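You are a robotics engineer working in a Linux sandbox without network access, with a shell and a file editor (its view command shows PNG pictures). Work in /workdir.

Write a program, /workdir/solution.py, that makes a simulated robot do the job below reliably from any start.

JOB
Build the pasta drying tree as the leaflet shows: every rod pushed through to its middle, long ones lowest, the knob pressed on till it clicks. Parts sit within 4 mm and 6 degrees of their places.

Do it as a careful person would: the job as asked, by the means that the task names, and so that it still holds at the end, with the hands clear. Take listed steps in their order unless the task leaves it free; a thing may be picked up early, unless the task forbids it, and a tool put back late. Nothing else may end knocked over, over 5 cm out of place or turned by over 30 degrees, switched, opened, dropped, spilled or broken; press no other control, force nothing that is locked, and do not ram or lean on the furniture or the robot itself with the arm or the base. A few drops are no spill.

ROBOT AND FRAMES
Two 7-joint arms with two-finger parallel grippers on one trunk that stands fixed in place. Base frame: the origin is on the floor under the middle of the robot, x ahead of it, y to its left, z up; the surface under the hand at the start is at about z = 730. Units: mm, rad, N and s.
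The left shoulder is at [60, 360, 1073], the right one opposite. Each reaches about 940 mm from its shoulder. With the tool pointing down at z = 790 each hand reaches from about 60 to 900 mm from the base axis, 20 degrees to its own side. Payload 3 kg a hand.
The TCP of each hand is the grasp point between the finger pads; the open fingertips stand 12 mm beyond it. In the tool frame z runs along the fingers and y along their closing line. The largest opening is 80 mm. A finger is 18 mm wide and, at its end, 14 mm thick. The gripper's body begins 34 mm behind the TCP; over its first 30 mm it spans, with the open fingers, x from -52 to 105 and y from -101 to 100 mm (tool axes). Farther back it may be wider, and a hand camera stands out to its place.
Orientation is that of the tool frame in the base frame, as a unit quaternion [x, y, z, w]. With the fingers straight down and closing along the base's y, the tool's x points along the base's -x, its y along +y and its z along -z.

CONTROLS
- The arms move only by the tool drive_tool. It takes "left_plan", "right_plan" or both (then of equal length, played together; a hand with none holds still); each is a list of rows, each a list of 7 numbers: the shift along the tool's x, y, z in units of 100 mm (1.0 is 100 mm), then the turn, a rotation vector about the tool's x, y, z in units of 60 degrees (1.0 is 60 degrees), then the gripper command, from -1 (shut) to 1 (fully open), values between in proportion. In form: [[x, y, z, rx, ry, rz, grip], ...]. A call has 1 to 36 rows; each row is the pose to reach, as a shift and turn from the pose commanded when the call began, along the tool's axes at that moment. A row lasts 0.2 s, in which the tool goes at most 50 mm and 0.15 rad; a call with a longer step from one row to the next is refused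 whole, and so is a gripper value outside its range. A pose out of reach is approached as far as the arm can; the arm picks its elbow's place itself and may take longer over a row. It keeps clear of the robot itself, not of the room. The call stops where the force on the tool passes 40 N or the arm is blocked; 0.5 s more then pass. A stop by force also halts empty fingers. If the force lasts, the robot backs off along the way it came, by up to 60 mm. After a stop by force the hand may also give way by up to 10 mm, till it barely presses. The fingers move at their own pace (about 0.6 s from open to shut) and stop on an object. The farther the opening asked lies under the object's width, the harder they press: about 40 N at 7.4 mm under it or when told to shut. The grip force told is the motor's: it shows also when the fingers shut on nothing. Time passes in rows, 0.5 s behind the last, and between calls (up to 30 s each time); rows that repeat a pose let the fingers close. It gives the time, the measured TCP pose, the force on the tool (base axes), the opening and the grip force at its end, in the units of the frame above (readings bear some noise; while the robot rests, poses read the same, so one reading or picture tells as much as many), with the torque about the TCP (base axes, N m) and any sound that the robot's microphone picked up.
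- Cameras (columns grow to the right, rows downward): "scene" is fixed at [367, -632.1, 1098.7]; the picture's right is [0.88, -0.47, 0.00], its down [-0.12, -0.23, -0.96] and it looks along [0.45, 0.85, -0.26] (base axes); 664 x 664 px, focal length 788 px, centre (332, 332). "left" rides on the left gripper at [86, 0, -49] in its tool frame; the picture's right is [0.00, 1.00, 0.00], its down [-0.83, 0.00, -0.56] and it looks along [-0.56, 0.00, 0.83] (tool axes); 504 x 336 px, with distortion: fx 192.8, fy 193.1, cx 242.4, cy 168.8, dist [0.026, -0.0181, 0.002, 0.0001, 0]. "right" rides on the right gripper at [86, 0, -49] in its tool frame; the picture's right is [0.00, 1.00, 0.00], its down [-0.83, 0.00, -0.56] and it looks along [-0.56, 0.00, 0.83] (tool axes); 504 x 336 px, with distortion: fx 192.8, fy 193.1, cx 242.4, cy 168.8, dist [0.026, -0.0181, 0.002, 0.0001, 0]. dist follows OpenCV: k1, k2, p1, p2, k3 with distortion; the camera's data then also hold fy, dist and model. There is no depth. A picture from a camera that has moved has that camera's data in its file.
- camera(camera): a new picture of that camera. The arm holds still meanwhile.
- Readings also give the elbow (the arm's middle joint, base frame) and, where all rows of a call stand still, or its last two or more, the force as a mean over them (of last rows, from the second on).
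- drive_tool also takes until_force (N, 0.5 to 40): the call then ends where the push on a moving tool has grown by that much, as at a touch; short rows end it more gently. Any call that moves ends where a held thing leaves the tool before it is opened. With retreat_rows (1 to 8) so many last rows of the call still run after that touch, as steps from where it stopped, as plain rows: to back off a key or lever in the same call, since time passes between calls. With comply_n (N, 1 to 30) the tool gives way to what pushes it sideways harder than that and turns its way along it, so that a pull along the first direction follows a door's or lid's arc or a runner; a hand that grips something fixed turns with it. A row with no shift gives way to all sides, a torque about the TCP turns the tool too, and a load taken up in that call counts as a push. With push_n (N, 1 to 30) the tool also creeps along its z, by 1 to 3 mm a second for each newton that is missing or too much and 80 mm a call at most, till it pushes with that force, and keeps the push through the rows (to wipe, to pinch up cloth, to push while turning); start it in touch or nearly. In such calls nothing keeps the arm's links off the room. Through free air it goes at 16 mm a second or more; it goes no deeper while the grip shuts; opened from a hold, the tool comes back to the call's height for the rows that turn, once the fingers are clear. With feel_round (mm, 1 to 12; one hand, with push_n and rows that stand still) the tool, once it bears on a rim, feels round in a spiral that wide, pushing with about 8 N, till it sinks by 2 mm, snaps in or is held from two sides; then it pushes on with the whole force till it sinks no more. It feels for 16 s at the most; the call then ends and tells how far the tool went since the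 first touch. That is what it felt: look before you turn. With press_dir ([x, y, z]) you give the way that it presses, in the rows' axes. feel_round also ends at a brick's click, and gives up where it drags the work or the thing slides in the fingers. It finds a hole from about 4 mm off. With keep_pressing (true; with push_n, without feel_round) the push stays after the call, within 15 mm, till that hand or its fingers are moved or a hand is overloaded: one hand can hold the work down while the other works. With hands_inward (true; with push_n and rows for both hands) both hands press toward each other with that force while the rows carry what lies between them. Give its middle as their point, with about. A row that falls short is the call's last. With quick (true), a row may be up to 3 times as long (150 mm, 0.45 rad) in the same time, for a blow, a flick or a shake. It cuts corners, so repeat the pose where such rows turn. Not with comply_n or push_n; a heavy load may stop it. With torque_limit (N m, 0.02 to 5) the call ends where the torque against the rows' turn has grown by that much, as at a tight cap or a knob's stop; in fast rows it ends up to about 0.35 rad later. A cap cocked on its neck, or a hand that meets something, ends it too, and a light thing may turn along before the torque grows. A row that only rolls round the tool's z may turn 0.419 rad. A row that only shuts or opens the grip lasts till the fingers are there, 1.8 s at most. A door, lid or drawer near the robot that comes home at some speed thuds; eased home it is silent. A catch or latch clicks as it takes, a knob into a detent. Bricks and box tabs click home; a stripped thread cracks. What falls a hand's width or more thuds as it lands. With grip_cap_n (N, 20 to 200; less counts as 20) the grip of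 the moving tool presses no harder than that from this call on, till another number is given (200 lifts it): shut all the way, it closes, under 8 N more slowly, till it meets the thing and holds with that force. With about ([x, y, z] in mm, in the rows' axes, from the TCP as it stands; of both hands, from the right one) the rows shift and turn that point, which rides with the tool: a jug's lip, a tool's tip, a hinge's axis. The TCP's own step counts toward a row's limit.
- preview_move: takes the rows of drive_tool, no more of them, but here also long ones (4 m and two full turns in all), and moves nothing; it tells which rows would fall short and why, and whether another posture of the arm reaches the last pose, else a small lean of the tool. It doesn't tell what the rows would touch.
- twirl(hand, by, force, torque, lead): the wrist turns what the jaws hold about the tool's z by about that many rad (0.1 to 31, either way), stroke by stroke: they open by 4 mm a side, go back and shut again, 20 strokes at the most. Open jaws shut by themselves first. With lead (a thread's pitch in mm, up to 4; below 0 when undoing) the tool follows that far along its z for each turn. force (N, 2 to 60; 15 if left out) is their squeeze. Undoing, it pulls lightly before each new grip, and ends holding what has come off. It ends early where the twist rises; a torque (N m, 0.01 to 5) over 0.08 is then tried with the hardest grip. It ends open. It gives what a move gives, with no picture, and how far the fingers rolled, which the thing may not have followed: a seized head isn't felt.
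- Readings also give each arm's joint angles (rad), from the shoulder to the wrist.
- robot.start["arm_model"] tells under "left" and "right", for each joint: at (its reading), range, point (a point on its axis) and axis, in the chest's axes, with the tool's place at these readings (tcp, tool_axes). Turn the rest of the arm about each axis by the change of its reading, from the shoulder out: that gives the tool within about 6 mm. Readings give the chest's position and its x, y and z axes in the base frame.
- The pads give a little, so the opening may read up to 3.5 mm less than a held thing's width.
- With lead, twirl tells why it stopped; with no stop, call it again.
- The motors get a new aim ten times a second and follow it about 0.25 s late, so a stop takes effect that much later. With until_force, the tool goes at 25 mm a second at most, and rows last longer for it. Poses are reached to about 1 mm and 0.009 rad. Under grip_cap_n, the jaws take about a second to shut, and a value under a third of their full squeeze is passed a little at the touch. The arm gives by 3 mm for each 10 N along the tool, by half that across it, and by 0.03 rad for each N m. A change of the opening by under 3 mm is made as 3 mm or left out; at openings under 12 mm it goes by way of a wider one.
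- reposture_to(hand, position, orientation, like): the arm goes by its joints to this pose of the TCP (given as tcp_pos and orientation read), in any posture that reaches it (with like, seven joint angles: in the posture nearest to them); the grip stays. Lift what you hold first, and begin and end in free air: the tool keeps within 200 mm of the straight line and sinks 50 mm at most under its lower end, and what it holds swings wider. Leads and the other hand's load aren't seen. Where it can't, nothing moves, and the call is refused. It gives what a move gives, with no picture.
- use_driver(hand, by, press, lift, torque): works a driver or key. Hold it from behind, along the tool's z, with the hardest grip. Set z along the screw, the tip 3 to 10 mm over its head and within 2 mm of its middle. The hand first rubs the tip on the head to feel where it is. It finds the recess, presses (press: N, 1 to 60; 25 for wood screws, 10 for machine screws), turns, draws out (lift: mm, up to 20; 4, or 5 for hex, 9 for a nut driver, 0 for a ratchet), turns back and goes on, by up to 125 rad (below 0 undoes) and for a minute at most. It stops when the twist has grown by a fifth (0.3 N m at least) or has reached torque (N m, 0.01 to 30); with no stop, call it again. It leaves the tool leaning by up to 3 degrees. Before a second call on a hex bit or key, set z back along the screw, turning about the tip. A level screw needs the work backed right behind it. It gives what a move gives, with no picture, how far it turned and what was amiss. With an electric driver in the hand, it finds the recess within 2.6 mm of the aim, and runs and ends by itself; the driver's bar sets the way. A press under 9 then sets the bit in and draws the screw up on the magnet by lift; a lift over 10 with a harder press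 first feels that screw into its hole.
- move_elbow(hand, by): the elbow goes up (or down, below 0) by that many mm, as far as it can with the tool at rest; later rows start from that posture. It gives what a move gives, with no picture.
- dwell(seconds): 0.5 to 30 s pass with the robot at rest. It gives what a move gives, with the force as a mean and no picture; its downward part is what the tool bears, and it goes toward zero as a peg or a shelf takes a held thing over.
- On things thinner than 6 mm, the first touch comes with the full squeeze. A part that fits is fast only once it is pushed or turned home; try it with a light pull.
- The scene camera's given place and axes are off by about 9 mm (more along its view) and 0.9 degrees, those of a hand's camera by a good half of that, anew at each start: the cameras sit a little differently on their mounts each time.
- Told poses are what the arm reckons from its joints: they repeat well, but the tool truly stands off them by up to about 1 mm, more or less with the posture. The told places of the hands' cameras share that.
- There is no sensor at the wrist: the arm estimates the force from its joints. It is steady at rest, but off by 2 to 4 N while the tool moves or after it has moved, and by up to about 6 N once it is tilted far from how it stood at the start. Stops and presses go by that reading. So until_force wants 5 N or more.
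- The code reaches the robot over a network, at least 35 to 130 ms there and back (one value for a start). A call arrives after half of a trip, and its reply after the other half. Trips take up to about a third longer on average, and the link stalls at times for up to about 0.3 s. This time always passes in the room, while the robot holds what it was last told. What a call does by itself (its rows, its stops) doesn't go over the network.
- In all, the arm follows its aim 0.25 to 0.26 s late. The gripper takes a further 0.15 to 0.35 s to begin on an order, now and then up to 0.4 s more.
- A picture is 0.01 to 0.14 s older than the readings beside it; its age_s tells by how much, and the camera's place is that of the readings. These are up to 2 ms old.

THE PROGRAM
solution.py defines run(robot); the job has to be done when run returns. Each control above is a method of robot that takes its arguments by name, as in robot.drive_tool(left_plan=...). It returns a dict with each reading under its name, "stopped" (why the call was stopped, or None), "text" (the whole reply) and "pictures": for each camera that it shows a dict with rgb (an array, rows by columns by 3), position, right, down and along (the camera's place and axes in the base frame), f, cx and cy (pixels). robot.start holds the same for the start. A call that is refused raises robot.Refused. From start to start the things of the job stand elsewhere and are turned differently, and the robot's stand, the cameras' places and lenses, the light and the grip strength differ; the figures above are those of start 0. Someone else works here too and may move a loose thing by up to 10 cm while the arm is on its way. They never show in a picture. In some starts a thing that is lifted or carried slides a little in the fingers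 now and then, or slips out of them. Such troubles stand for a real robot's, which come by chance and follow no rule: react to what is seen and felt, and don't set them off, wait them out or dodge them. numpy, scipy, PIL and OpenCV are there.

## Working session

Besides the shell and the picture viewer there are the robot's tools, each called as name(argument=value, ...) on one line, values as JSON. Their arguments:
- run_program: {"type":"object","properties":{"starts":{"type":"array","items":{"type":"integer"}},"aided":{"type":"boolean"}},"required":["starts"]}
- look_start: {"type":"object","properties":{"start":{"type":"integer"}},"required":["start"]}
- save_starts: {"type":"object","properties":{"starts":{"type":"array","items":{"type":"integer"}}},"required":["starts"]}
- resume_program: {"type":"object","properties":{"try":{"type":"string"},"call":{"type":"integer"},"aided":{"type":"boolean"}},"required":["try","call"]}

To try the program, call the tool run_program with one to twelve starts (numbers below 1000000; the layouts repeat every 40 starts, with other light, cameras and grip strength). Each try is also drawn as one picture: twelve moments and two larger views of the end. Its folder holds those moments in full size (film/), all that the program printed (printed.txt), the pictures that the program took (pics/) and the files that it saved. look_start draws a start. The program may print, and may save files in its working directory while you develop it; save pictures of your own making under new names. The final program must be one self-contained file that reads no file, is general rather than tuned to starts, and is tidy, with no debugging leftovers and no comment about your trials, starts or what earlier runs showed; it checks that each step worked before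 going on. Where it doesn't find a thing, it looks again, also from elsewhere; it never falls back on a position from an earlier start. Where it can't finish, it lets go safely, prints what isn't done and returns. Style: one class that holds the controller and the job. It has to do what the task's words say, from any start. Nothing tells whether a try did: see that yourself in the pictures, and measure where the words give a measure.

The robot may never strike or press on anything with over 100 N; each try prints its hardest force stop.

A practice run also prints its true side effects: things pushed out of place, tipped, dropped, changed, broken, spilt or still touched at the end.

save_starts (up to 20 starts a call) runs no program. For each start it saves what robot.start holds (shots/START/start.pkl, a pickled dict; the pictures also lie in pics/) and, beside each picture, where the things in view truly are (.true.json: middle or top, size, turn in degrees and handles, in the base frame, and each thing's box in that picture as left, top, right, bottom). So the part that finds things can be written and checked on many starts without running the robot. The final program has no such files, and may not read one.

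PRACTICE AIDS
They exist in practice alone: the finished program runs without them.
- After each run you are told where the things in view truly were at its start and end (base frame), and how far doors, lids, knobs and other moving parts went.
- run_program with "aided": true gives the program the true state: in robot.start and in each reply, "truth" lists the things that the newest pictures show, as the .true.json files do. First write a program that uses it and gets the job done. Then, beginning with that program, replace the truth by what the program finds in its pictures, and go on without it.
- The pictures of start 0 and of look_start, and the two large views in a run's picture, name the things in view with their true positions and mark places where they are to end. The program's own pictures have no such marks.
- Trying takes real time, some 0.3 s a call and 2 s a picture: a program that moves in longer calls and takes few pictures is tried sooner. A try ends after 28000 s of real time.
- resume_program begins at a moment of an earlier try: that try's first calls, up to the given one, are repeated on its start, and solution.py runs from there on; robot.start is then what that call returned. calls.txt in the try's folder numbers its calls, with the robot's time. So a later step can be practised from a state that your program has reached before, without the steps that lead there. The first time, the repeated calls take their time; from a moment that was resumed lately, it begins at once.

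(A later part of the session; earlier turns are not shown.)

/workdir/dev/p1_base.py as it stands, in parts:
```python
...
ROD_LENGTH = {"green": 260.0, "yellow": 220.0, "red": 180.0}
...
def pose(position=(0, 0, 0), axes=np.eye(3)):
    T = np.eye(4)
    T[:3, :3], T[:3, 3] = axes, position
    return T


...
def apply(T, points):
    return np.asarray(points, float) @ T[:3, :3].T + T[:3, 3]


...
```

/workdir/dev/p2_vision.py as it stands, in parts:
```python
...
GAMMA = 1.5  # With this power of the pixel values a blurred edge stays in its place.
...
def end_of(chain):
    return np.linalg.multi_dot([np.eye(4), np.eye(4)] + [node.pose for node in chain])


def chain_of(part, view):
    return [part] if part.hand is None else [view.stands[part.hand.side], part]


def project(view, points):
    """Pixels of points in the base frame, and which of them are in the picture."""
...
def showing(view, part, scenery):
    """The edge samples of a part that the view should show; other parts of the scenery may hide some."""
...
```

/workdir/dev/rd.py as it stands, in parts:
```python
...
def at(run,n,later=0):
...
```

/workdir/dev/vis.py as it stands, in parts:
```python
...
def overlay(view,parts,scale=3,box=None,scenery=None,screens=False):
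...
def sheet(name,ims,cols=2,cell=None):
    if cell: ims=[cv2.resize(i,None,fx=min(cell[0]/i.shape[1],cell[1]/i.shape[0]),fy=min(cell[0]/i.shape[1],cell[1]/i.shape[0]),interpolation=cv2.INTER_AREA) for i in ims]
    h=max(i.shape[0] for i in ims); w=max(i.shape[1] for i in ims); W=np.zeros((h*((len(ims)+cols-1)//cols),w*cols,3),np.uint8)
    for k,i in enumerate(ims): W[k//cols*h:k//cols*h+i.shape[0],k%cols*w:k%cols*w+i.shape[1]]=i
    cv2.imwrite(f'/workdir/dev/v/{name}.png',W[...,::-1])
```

```bash
cd /workdir && cut -c1-170 runs/021_start76/log.txt | awk '$1>0' | grep -v "refit#.* s=0.[4-9]" | head -130
```

```text
  28.7 SURVEY 19s [('foot', 727, 212, 772), ('leaflet', 987, 178, 730), ('post', 719, 568, 758), ('green', 738, 57, 759), ('green', 747, -63, 759), ('yellow', 744, -23, 7
  28.7 DO the post into the foot
  28.7 plan post left at106 tilt-0 cam+1 lean-1 op50 c2.5 1s at [725.6 567.2 765.4]
  59.6  took w 32.0 err [-0.2 -1.3  0.4]
  75.8  watch 1s cam [727.3 -30.2 885.5] holder z [1.  0.1 0. ]
  75.8  meas#11 out=52.0 tip [0.4 1.2] ang=0.39 s 0.59/107 0.38/90 0.05/1 0.47/248 base [726.9 211.1 772.3] F [ 2.2 -5.  -2.1]
  78.9  meas#12 out=30.5 tip [ 0.4 -1.1] ang=0.53 s 0.60/107 0.38/100 0.00/0 0.44/227 base [727.2 210.8 772.4] F [ 2.3 -4.5 -1.3]
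  80.0  meas#13 out=30.3 tip [0.2 0.7] ang=0.22 s 0.59/107 0.35/100 0.00/0 0.43/226 base [727.  210.8 772.4] F [ 2.2 -4.8 -1.3]
  81.0  meas#14 out=30.2 tip [-0.4 -0.1] ang=0.21 s 0.59/107 0.39/100 0.00/0 0.44/224 base [726.9 210.7 772.5] F [ 2.5 -4.7 -1.4]
  82.5  meas#15 out=15.2 tip [-0.2 -0.4] ang=0.15 s 0.63/107 0.33/86 0.00/0 0.43/206 base [727.  210.7 772.5] F [ 2.2 -5.3 -2.2]
  84.1  meas#16 out=-0.1 tip [-0.4 -1. ] ang=0.09 s 0.63/108 0.31/73 0.00/0 0.37/171 base [727.1 211.  772.6] F [ 1.3 -5.9  2.4]
  87.9  meas#17 out=0.2 tip [-0.5  0.1] ang=0.53 s 0.53/148 0.35/72 0.56/129 0.45/190 base [727.  210.3 772.7] F 
  87.9 plan knob right at28 tilt30 cam+1 lean0 op49 c4.8 2s at [610.2 173.7 760.4]
  87.9 DO a green rod into bore 1
  87.9 plan green left at81 tilt15 cam+1 lean0 op28 c0.7 0s at [657.3  50.8 762.1]
  87.9 plan green left at81 tilt15 cam+1 lean0 op28 c0.8 0s at [666.2 -69.2 761.9]
 108.0  took w 9.3 err [ 0.9 -0.2 -0.2]
 136.9  watch 1s cam [560.2 137.8 931.5] holder z [-0.2 -0.3 -0.9]
 136.9  meas#21 out=-172.3 tip [-0.7  0.5] ang=1.05 s 0.43/128 0.45/107 0.44/23 0.41/213 base [726.9 211.  852.9] F [ 0.9 -1.8  0.6]
 140.2  meas#22 out=-151.8 tip [-1.4  0.1] ang=0.36 s 0.44/128 0.39/96 0.39/22 0.42/212 base [727.1 211.  853. ] F [ 1.7 -0.1  1.2]
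 141.3  meas#23 out=-152.3 tip [ 0.8 -0.4] ang=0.36 s 0.44/128 0.41/97 0.42/19 0.43/212 base [726.9 210.9 853.1] F [ 1.5 -0.3  1. ]
 142.5  meas#24 out=-152.0 tip [ 0.6 -0.1] ang=0.03 s 0.44/128 0.42/96 0.44/20 0.42/212 base [726.9 211.1 853.1] F [1.3 0.  1.6]
 144.0  meas#25 out=-137.9 tip [-0.4  0.4] ang=0.20 s 0.44/113 0.38/93 0.44/19 0.42/229 base [727.  211.  853.2] F [1.2 0.4 0.2]
 147.0  meas#26 out=-87.8 tip [-0.3  0.4] ang=0.18 s 0.41/93 0.42/88 0.38/14 0.43/224 base [727.2 210.6 853.2] F [ 1.6 -0.1  0.7]
 149.9  meas#27 out=-37.6 tip [-0.6  0.6] ang=0.22 s 0.41/73 0.46/102 0.26/9 0.42/226 base [727.2 210.5 853.2] F [ 2.1 -1.7  1.2]
 152.4  meas#28 out=-0.2 tip [-0.4  0.6] ang=0.25 s 0.42/59 0.48/88 0.20/5 0.44/224 base [726.9 210.1 853.2] F [1.6 0.2 0.6]
 156.0  meas#29 out=-0.7 tip [-0.9 -0.3] ang=0.22 s 0.52/66 0.41/116 0.42/54 0.43/214 base [726.7 210.1 853.1] F 
 156.0 DO a green rod into bore 2
 156.0 plan green right at81 tilt15 cam+1 lean0 op28 c0.8 0s at [666.2 -69.2 761.9]
 166.3  took w 9.3 err [ 0.7  0.5 -0.1]
 174.8  watch 0s cam [702.4 373.6 897.5] holder z [ 0.2  0.5 -0.8]
 174.8  meas#33 out=174.1 tip [-5.   4.9] ang=1.52 s 0.59/84 0.44/128 0.46/100 0.34/26 base [727.8 210.6 875. ] F [-2.8 -0.2  0.7]
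 178.0  meas#34 out=152.3 tip [-0.8 -1.4] ang=0.75 s 0.56/96 0.50/128 0.45/100 0.43/17 base [728.2 210.9 874.9] F [-1.9 -0.6  0.8]
 179.2  meas#35 out=152.6 tip [0.2 0.4] ang=0.54 s 0.57/98 0.48/128 0.46/99 0.47/15 base [728.5 210.7 874.8] F [-1.4 -0.3 -0.1]
 180.7  meas#36 out=137.5 tip [0.4 0.9] ang=0.49 s 0.55/87 0.45/114 0.45/99 0.48/14 base [728.5 210.9 874.7] F [-0.6 -0.1 -1.3]
 183.6  meas#37 out=88.2 tip [0.2 0.3] ang=0.60 s 0.47/81 0.40/94 0.51/100 0.31/7 base [728.5 211.1 874.7] F [-0.5  0.3 -0.8]
 186.5  meas#38 out=36.9 tip [-0.  -0.3] ang=0.72 s 0.45/91 0.38/74 0.50/100 0.32/14 base [728.2 211.3 874.7] F [-2.1  0.2 -2.1]
 188.9  meas#39 out=1.7 tip [-0.1 -2. ] ang=1.13 s 0.44/95 0.35/60 0.52/100 0.37/21 base [728.1 212.  874.7] F [-1.   0.1  0.5]
 190.1  meas#40 out=-0.1 tip [ 0.5 -2.8] ang=1.43 s 0.44/94 0.33/60 0.52/100 0.40/21 base [728.3 212.  874.7] F [-1.5 -1.3  0. ]
 193.8  meas#41 out=-0.7 tip [-0.6 -3.8] ang=1.68 s 0.48/113 0.41/82 0.52/100 0.33/65 base [728.2 211.6 874.6] F 
 193.8 DO a yellow rod into bore 3
 193.8 plan yellow left at81 tilt15 cam+1 lean0 op28 c0.8 0s at [663.4 -29.2 762. ]
 193.8 plan yellow right at81 tilt15 cam+1 lean0 op28 c0.9 0s at [ 672.4 -149.3  762. ]
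 213.6  took w 9.3 err [ 1.  -0.   0.2]
 215.3  refit#44 yellow held s=0.38 n=144 moved [0.5 0.2 1.7] [-0.1  0.5 -0. ]
 233.8  watch 1s cam [587.2 235.9 990.2] holder z [-0.2 -0.3 -0.9]
 233.8  meas#45 out=-154.5 tip [-0.1 -0.9] ang=1.02 s 0.38/112 0.42/59 0.28/24 0.42/151 base [728.1 210.8 896.7] F [ 1.5 -1.2 -0.9]
 236.7  meas#46 out=-131.9 tip [0.4 0.2] ang=0.36 s 0.42/112 0.35/68 0.37/19 0.41/147 base [728.  210.6 896.9] F [ 0.6 -0.9 -1. ]
 238.2  meas#47 out=-117.7 tip [0.1 0.5] ang=0.47 s 0.44/97 0.32/58 0.36/20 0.42/144 base [727.8 210.8 897. ] F [ 0.8 -0.2  0.3]
 241.2  meas#48 out=-67.4 tip [0.1 0.4] ang=0.31 s 0.46/77 0.36/67 0.43/21 0.42/147 base [727.9 210.5 897. ] F [ 2. -2.  0.]
 244.1  meas#49 out=-17.8 tip [0.4 0.1] ang=0.45 s 0.44/57 0.37/86 0.48/27 0.41/147 base [727.6 210.4 897.1] F [ 2.3 -1.1  0.1]
 245.7  meas#50 out=0.9 tip [ 0.5 -0.1] ang=0.51 s 0.47/49 0.40/81 0.52/34 0.42/151 base [727.8 210.3 897.1] F [ 1.6 -1.3  0.3]
 246.8  meas#51 out=-1.2 tip [ 0.5 -0. ] ang=0.56 s 0.47/51 0.40/82 0.51/32 0.42/147 base [727.7 210.3 897.1] F [ 1.3 -1.4  0.6]
 248.0  meas#52 out=0.6 tip [ 0.5 -0.3] ang=0.63 s 0.47/51 0.42/84 0.51/34 0.45/153 base [727.6 210.4 897.1] F [ 1.  -1.3  0.3]
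 251.6  meas#53 out=0.5 tip [-0.4 -0. ] ang=0.21 s 0.45/58 0.44/115 0.45/56 0.41/149 base [727.5 210.4 897. ] F 
 251.6 DO a yellow rod into bore 4
 251.6 plan yellow right at81 tilt15 cam+1 lean0 op28 c0.8 0s at [ 672.4 -149.3  762. ]
 264.4  took w 9.3 err [1.1 0.9 0.3]
 276.1  watch 0s cam [ 661.9  342.  1010. ] holder z [ 0.2  0.5 -0.8]
 276.1  meas#57 out=153.3 tip [0.5 2.1] ang=0.38 s 0.48/56 0.45/112 0.49/175 0.44/33 base [727.4 211.  918.8] F [-0.8 -0.5  0.2]
 279.1  meas#58 out=131.6 tip [-0.3 -0.7] ang=0.22 s 0.43/66 0.53/112 0.49/170 0.43/28 base [727.3 210.8 918.8] F [-2.1 -1.4 -0.2]
 280.3  meas#59 out=132.0 tip [-0.2 -0.7] ang=0.16 s 0.44/66 0.53/112 0.50/169 0.42/28 base [727.4 210.8 918.7] F [-2.1 -1.5 -0.2]
 281.4  meas#60 out=132.8 tip [0.4 2. ] ang=0.50 s 0.46/65 0.45/112 0.50/171 0.47/35 base [727.3 210.9 918.6] F [-0.3 -2.1 -2.5]
 282.6  meas#61 out=132.0 tip [-0.6 -0.7] ang=0.13 s 0.45/66 0.50/112 0.50/170 0.41/27 base [727.3 211.  918.6] F [-1.1 -2.3 -0.4]
 284.1  meas#62 out=122.2 tip [-0.2 -0.4] ang=0.45 s 0.43/57 0.50/100 0.35/175 0.41/29 base [731.1 211.6 918.7] F [-1.5 -1.2  1.1]
 286.0  meas#63 out=142.0 tip [ 0.1 -1.2] ang=0.14 s 0.46/62 0.53/112 0.47/174 0.41/30 base [727.8 210.9 918.6] F [-1.4  1.  -2.3]
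 287.4  meas#64 out=132.2 tip [0.  1.1] ang=0.11 s 0.44/66 0.49/112 0.49/169 0.46/35 base [727.6 210.7 918.5] F [-1.3 -0.9  0.2]
 288.6  meas#65 out=131.7 tip [-0.2 -0.2] ang=0.03 s 0.43/66 0.51/112 0.49/168 0.42/30 base [727.5 210.8 918.5] F [-2.8 -1.1  0.2]
 290.1  meas#66 out=122.9 tip [-0.4 -0.5] ang=0.96 s 0.43/58 0.48/102 0.45/183 0.37/40 base [731.8 210.4 918.6] F [-3.3 -0.2 -1. ]
 291.9  meas#67 out=142.0 tip [ 0.2 -1. ] ang=0.55 s 0.46/62 0.53/112 0.46/174 0.43/29 base [727.8 210.6 918.5] F [-1.8 -0.7 -0.9]
 293.2  meas#68 out=132.2 tip [-0.2 -0.1] ang=0.30 s 0.44/66 0.51/112 0.48/169 0.43/29 base [727.7 210.8 918.4] F [-2.5 -0.7 -0.3]
 294.7  meas#69 out=117.9 tip [-0.3 -0.1] ang=0.76 s 0.43/56 0.50/98 0.47/169 0.39/29 base [727.5 210.9 918.4] F [-1.9 -2.4 -0.7]
 297.6  meas#70 out=68.0 tip [-0.5  0.4] ang=0.68 s 0.47/64 0.46/78 0.47/169 0.38/25 base [727.5 210.4 918.4] F [-1.5  0.3  1.1]
 300.5  meas#71 out=17.7 tip [-0.6 -0.2] ang=0.08 s 0.45/91 0.38/58 0.47/168 0.34/26 base [727.3 210.8 918.3] F [-1.2 -0.6  0.9]
 302.2  meas#72 out=0.1 tip [-0.5 -0.1] ang=0.17 s 0.40/91 0.40/52 0.46/168 0.37/30 base [727.3 210.5 918.4] F [-1.7 -0.8 -1.4]
 305.8  meas#73 out=0.2 tip [-0.8  0.7] ang=0.20 s 0.42/113 0.39/66 0.49/169 0.38/85 base [727.3 210.8 918.4] F 
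 305.8 DO a red rod into bore 5
 305.8 plan red left at81 tilt15 cam+1 lean0 op28 c0.8 0s at [660.4  10.8 761.8]
 305.8 plan red right at81 tilt15 cam+1 lean0 op28 c0.8 0s at [ 669.2 -109.3  761.7]
 320.4  refit#75 red  s=0.39 n=102 moved [-0.  0. -1.] [0.1 0.1 0. ]
 324.3  took w 9.0 err [ 2.1 -0.4  0.8]
 325.9  refit#76 red held s=0.28 n=108 moved [ 0.7 -0.1  3. ] [-0.   0.6 -0. ]
 325.9 LAY DOWN
 341.4  drive left False stopped in row 7 (left hand): the force on the tool changed by as much as was asked; the c [] F [ 2.2 -0.9  1.9] left 10.7 w 9.0 []
 344.6 SETBACK the red part sits oddly in the fingers ['do', 'fetch', 'lift']
 388.5  refit#83 knob  s=0.34 n=335 moved [0.4 5.  4.7] [0.8 4.  0. ]
 388.5 SURVEY 13s [('foot', 726, 212, 772), ('leaflet', 987, 178, 730), ('post', 727, 211, 872), ('green', 727, 212, 851), ('green', 727, 212, 876), ('yellow', 726, 211, 
 388.5 DO a red rod into bore 5
 388.5 plan red left at81 tilt6 cam+1 lean1 op28 c6.8 2s at [603.2 382.9 758. ]
 388.5 plan red right at81 tilt15 cam+1 lean0 op28 c1.0 0s at [ 668.9 -108.7  761.5]
 405.2  refit#85 red  s=0.34 n=101 moved [-0.   0.1 -1.5] [0.1 0.1 0. ]
 408.9  took w 9.0 err [ 3.7  0.1 -0. ]
 420.2  watch 1s cam [576.8 222.1 999.5] holder z [ 0.5  0.3 -0.8]
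 420.2  refit#87 red held s=0.39 n=174 moved [-0.2  0.4 -1.1] [ 0.1 -1.1 -0. ]
 420.2  meas#87 out=131.5 tip [1.4 2.1] ang=0.53 s 0.44/77 0.40/96 0.36/86 0.39/26 base [727.  210.4 940.7] F [-0.8  0.1  0.5]
 422.9  meas#88 out=111.7 tip [0.6 1.3] ang=0.03 s 0.38/84 0.41/96 0.37/86 0.55/51 base [727.  210.5 940.5] F [-1.   1.2  0.4]
 424.1  meas#89 out=112.7 tip [-2.7 -1.6] ang=1.09 s 0.43/84 0.31/96 0.38/86 0.49/55 base [727.1 210.5 940.4] F [-1.3 -1.1  0. ]
 425.4  meas#90 out=111.7 tip [1.4 1. ] ang=0.68 s 0.43/84 0.34/96 0.38/86 0.54/52 base [727.2 210.4 940.3] F [-1.7  0.4  0.3]
 426.5  meas#91 out=111.4 tip [1.7 0.6] ang=0.33 s 0.40/84 0.37/96 0.39/86 0.53/51 base [727.2 210.5 940.3] F [-0.7  1.  -2.3]
 427.7  meas#92 out=111.5 tip [1. 1.] ang=0.78 s 0.33/84 0.42/96 0.37/86 0.56/50 base [727.2 210.4 940.3] F [-2.3 -0.1 -0.6]
 428.8 SETBACK the red part does not come into line ['do', 'enter', 'align']
 470.8  refit#99 knob  s=0.30 n=323 moved [ 0.5 -0.9  0.9] [ 0.6 -2.9 -0. ]
 470.8 SURVEY 14s [('foot', 727, 211, 772), ('leaflet', 987, 178, 730), ('post', 726, 211, 872), ('green', 727, 211, 852), ('green', 727, 211, 874), ('yellow', 726, 211, 
 470.8 DO a red rod into bore 5
 487.3  watch 1s cam [ 555.5  181.  1054.7] holder z [ 0.5  0.3 -0.8]
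 487.3  refit#100 red held s=0.37 n=170 moved [-2.2  0.   2.9] [-0.   2.2 -0. ]
 487.3  meas#100 out=134.6 tip [-4.2 -0.3] ang=1.90 s 0.45/74 0.30/96 0.41/161 0.25/28 base [726.6 210.1 940.9] F [-1.1 -0.4 -1. ]
 490.1  meas#101 out=112.0 tip [0.9 0.4] ang=1.02 s 0.39/93 0.38/96 0.41/161 0.52/52 base [727.  210.1 940.8] F [-2.2 -0.5 -1.3]
 491.3  meas#102 out=111.1 tip [1.  0.4] ang=0.04 s 0.42/93 0.38/96 0.42/161 0.53/52 base [726.9 210.2 940.7] F [-1.8 -0.7 -0.2]
 492.4  meas#103 out=112.2 tip [1.  0.4] ang=0.26 s 0.40/93 0.39/96 0.40/161 0.54/53 base [727.2 210.2 940.6] F [-1.9 -0.6 -1. ]
 493.5  meas#104 out=112.1 tip [0.9 0.7] ang=0.38 s 0.40/93 0.40/96 0.41/160 0.53/53 base [727.2 210.2 940.6] F [-1.8 -0.6 -1.1]
 494.6  meas#105 out=112.6 tip [-3.2 -2.6] ang=1.35 s 0.45/93 0.33/96 0.41/161 0.49/56 base [727.1 210.3 940.5] F [-1.   0.1 -0.5]
 495.8 SETBACK the red part does not come into line ['do', 'enter', 'align']
 538.6  refit#112 knob  s=0.30 n=345 moved [-0.4  0.2 -0.5] [-0.3  0.8 -0. ]
 538.6 SURVEY 13s [('foot', 727, 211, 772), ('leaflet', 988, 178, 730), ('post', 726, 210, 872), ('green', 727, 211, 852), ('green', 727, 211, 874), ('yellow', 726, 210, 
 538.6 DO a red rod into bore 5
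 553.4  watch 0s cam [576.5 221.3 999.5] holder z [ 0.5  0.3 -0.8]
 553.4  meas#113 out=132.3 tip [1.7 2.7] ang=0.43 s 0.47/78 0.40/96 0.40/85 0.51/47 base [727.4 210.3 940.6] F [-2.4 -1.1 -1.9]
 556.2  meas#114 out=112.2 tip [1.6 0.4] ang=0.42 s 0.44/87 0.38/96 0.37/85 0.53/51 base [727.4 210.4 940.4] F [-1.   0.3 -0.4]
 557.3  meas#115 out=110.9 tip [0.6 1.1] ang=0.37 s 0.38/84 0.42/96 0.40/85 0.53/50 base [727.3 210.5 940.3] F [-3.6 -0.3 -0.8]
 558.4  meas#116 out=113.1 tip [-2.  -2.1] ang=1.09 s 0.43/85 0.33/96 0.40/85 0.48/54 base [727.2 210.5 940.2] F [-1.   1.6 -0.8]
 559.5  meas#117 out=111.3 tip [1.3 0.9] ang=0.77 s 0.36/86 0.41/96 0.41/85 0.52/51 base [727.2 210.5 940.2] F [-1.8  0.8 -1. ]
 560.6  meas#118 out=111.9 tip [0.2 1.3] ang=0.33 s 0.37/86 0.39/96 0.40/85 0.50/48 base [727.4 210.5 940.1] F [-1.1  0.2 -1.2]
 561.7 SETBACK the red part does not come into line ['do', 'enter', 'align']
 602.8  refit#125 knob  s=0.30 n=276 moved [ 0. -0.  0.] [-1.  -0.1  0. ]
 602.8 SURVEY 13s [('foot', 727, 212, 772), ('leaflet', 987, 178, 730), ('post', 726, 210, 872), ('green', 727, 211, 852), ('green', 727, 211, 874), ('yellow', 726, 210, 
 602.8 DO a red rod into bore 5
 618.9  watch 0s cam [576.8 222.2 999.6] holder z [ 0.5  0.3 -0.8]
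 618.9  refit#126 red held s=0.39 n=173 moved [-1.8  0.1  1.6] [-0.   1.5 -0. ]
 618.9  meas#126 out=133.0 tip [-1.7  0.5] ang=1.14 s 0.48/78 0.32/96 0.36/85 0.41/31 base [727.2 210.5 940.6] F [-1.8  1.5 -0.3]
```

```bash
cd /workdir/dev && cat > t12.py <<'E'
from rd import *
import sys
ims=[]
for n in map(int,sys.argv[2:]):
    s,V=at(sys.argv[1],n,1); part=next(p for p in s.parts if p.hand)
    for v in V:
        e=showing(v,part,s.parts); T=end_of(chain_of(part,v))
        if v.chain[-1] is s.cameras['scene']: continue
        px=project(v,apply(T,e[:,:3]))[0]; c=px.mean(0); 
        im=overlay(v,[p for p in s.parts if p.kind not in('board','leaflet','foot')],4,scenery=s.parts)
        c=np.clip(c*4,(300,300),(im.shape[1]-300,im.shape[0]-300)).astype(int); im=im[c[1]-300:c[1]+300,c[0]-260:c[0]+260].copy()
        cv2.putText(im,str(n),(5,25),0,.9,(255,255,0),2); ims.append(im)
    print(n,part.pose[:3,3],part.pose[:3,2])
sheet('m',ims,3 if len(ims)%3==0 else 4)
E
python3 t12.py 021 88 89 92
```

```text
88 [-76.47   0.03  20.96] [ 0.97 -0.   -0.25]
89 [-75.25  -0.04  21.98] [ 0.96  0.   -0.26]
92 [-76.85   0.09  20.74] [ 0.97 -0.   -0.24]
```

View /workdir/dev/v/m.png

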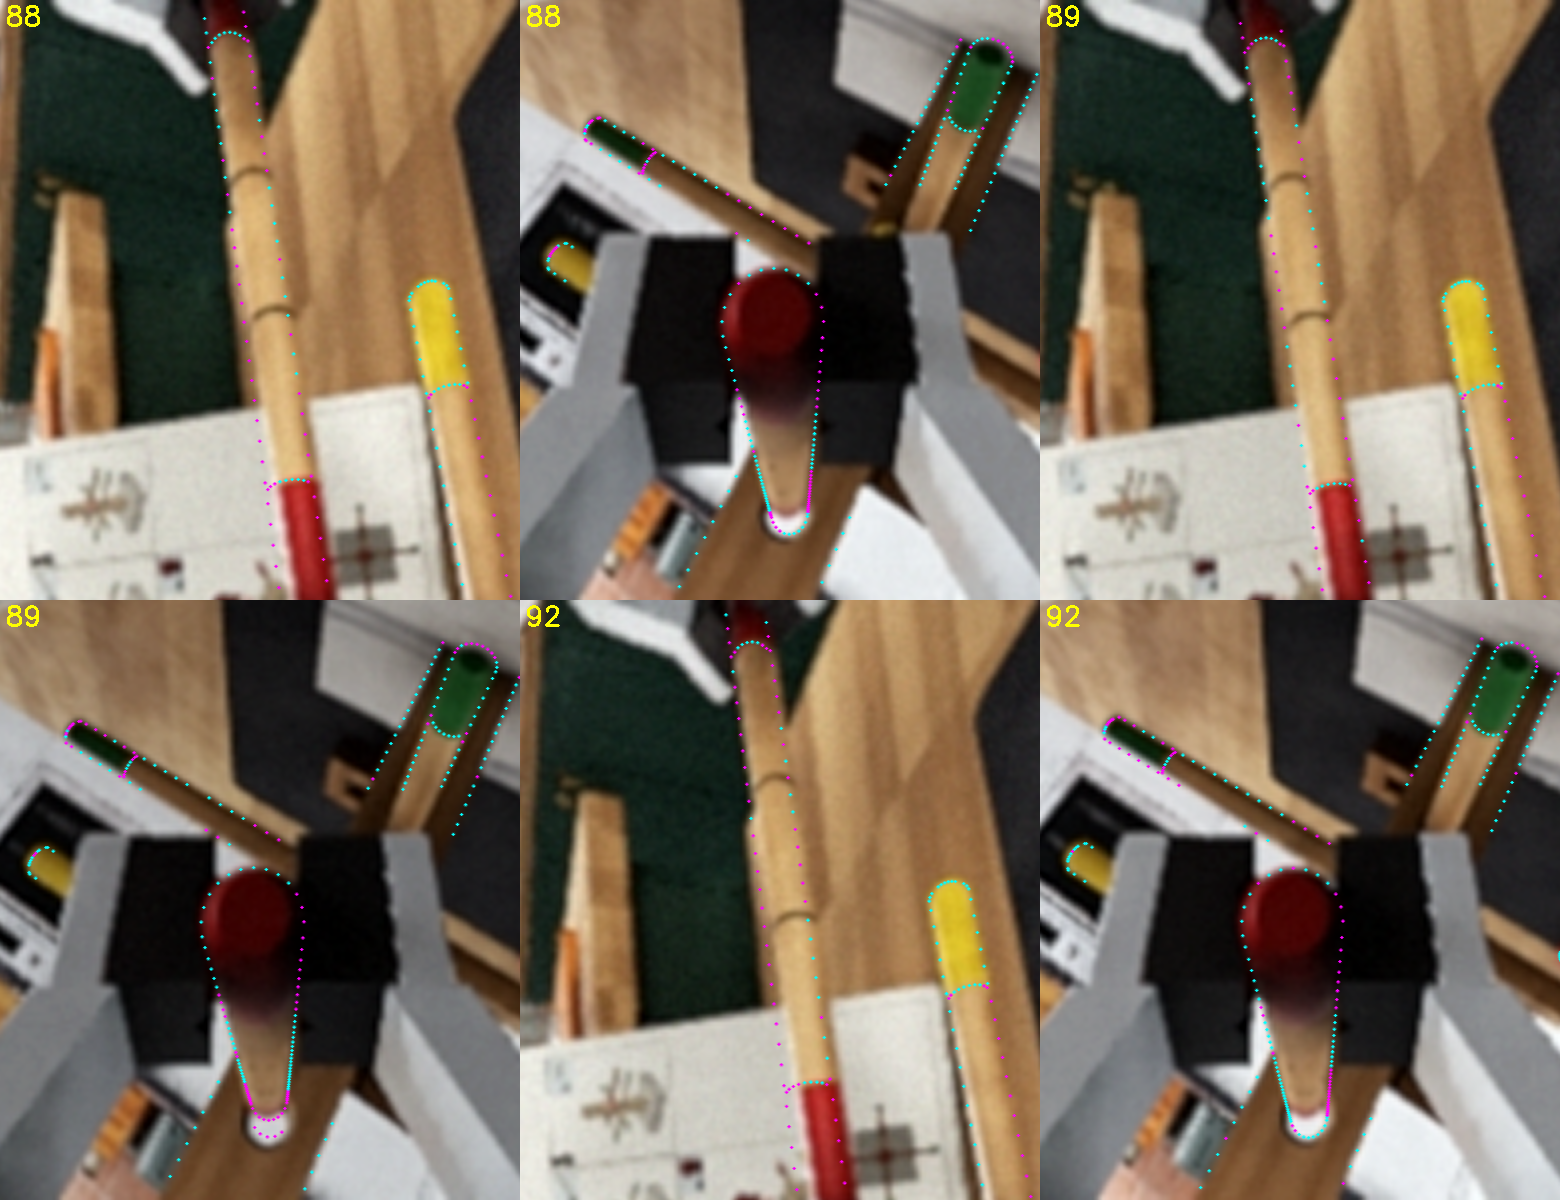

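```bash
cd /workdir/dev && cat > t13.py <<'E'
from rd import *
import sys
ims=[]
for n in map(int,sys.argv[2:]):
    s,V=at(sys.argv[1],n,1); part=next(p for p in s.parts if p.hand)
    V=sorted(V,key=lambda v:v.chain[-1] is not s.cameras[part.hand.side])
    for v in V:
        T=end_of(chain_of(part,v)); lead={'post':24,'knob':0}.get(part.kind) if part.kind not in ROD_LENGTH else ROD_LENGTH[part.kind]/2
        c=project(v,apply(T,-lead*Z))[0].astype(int); r=19
        raw=(255*v.rgb**(1/GAMMA)).astype(np.uint8)
        im=overlay(v,[p for p in s.parts if p.kind not in('board','leaflet')],10,scenery=s.parts)[(c[1]-r)*10:(c[1]+r)*10,(c[0]-r)*10:(c[0]+r)*10].copy()
        raw=cv2.resize(raw[c[1]-r:c[1]+r,c[0]-r:c[0]+r],None,fx=10,fy=10,interpolation=cv2.INTER_CUBIC)
        cv2.putText(im,str(n),(5,25),0,.9,(255,255,0),2); ims+=[raw,im]
sheet('m',ims,4)
E
python3 t13.py 021 87 89 61 65
```

```text
(no output)
```

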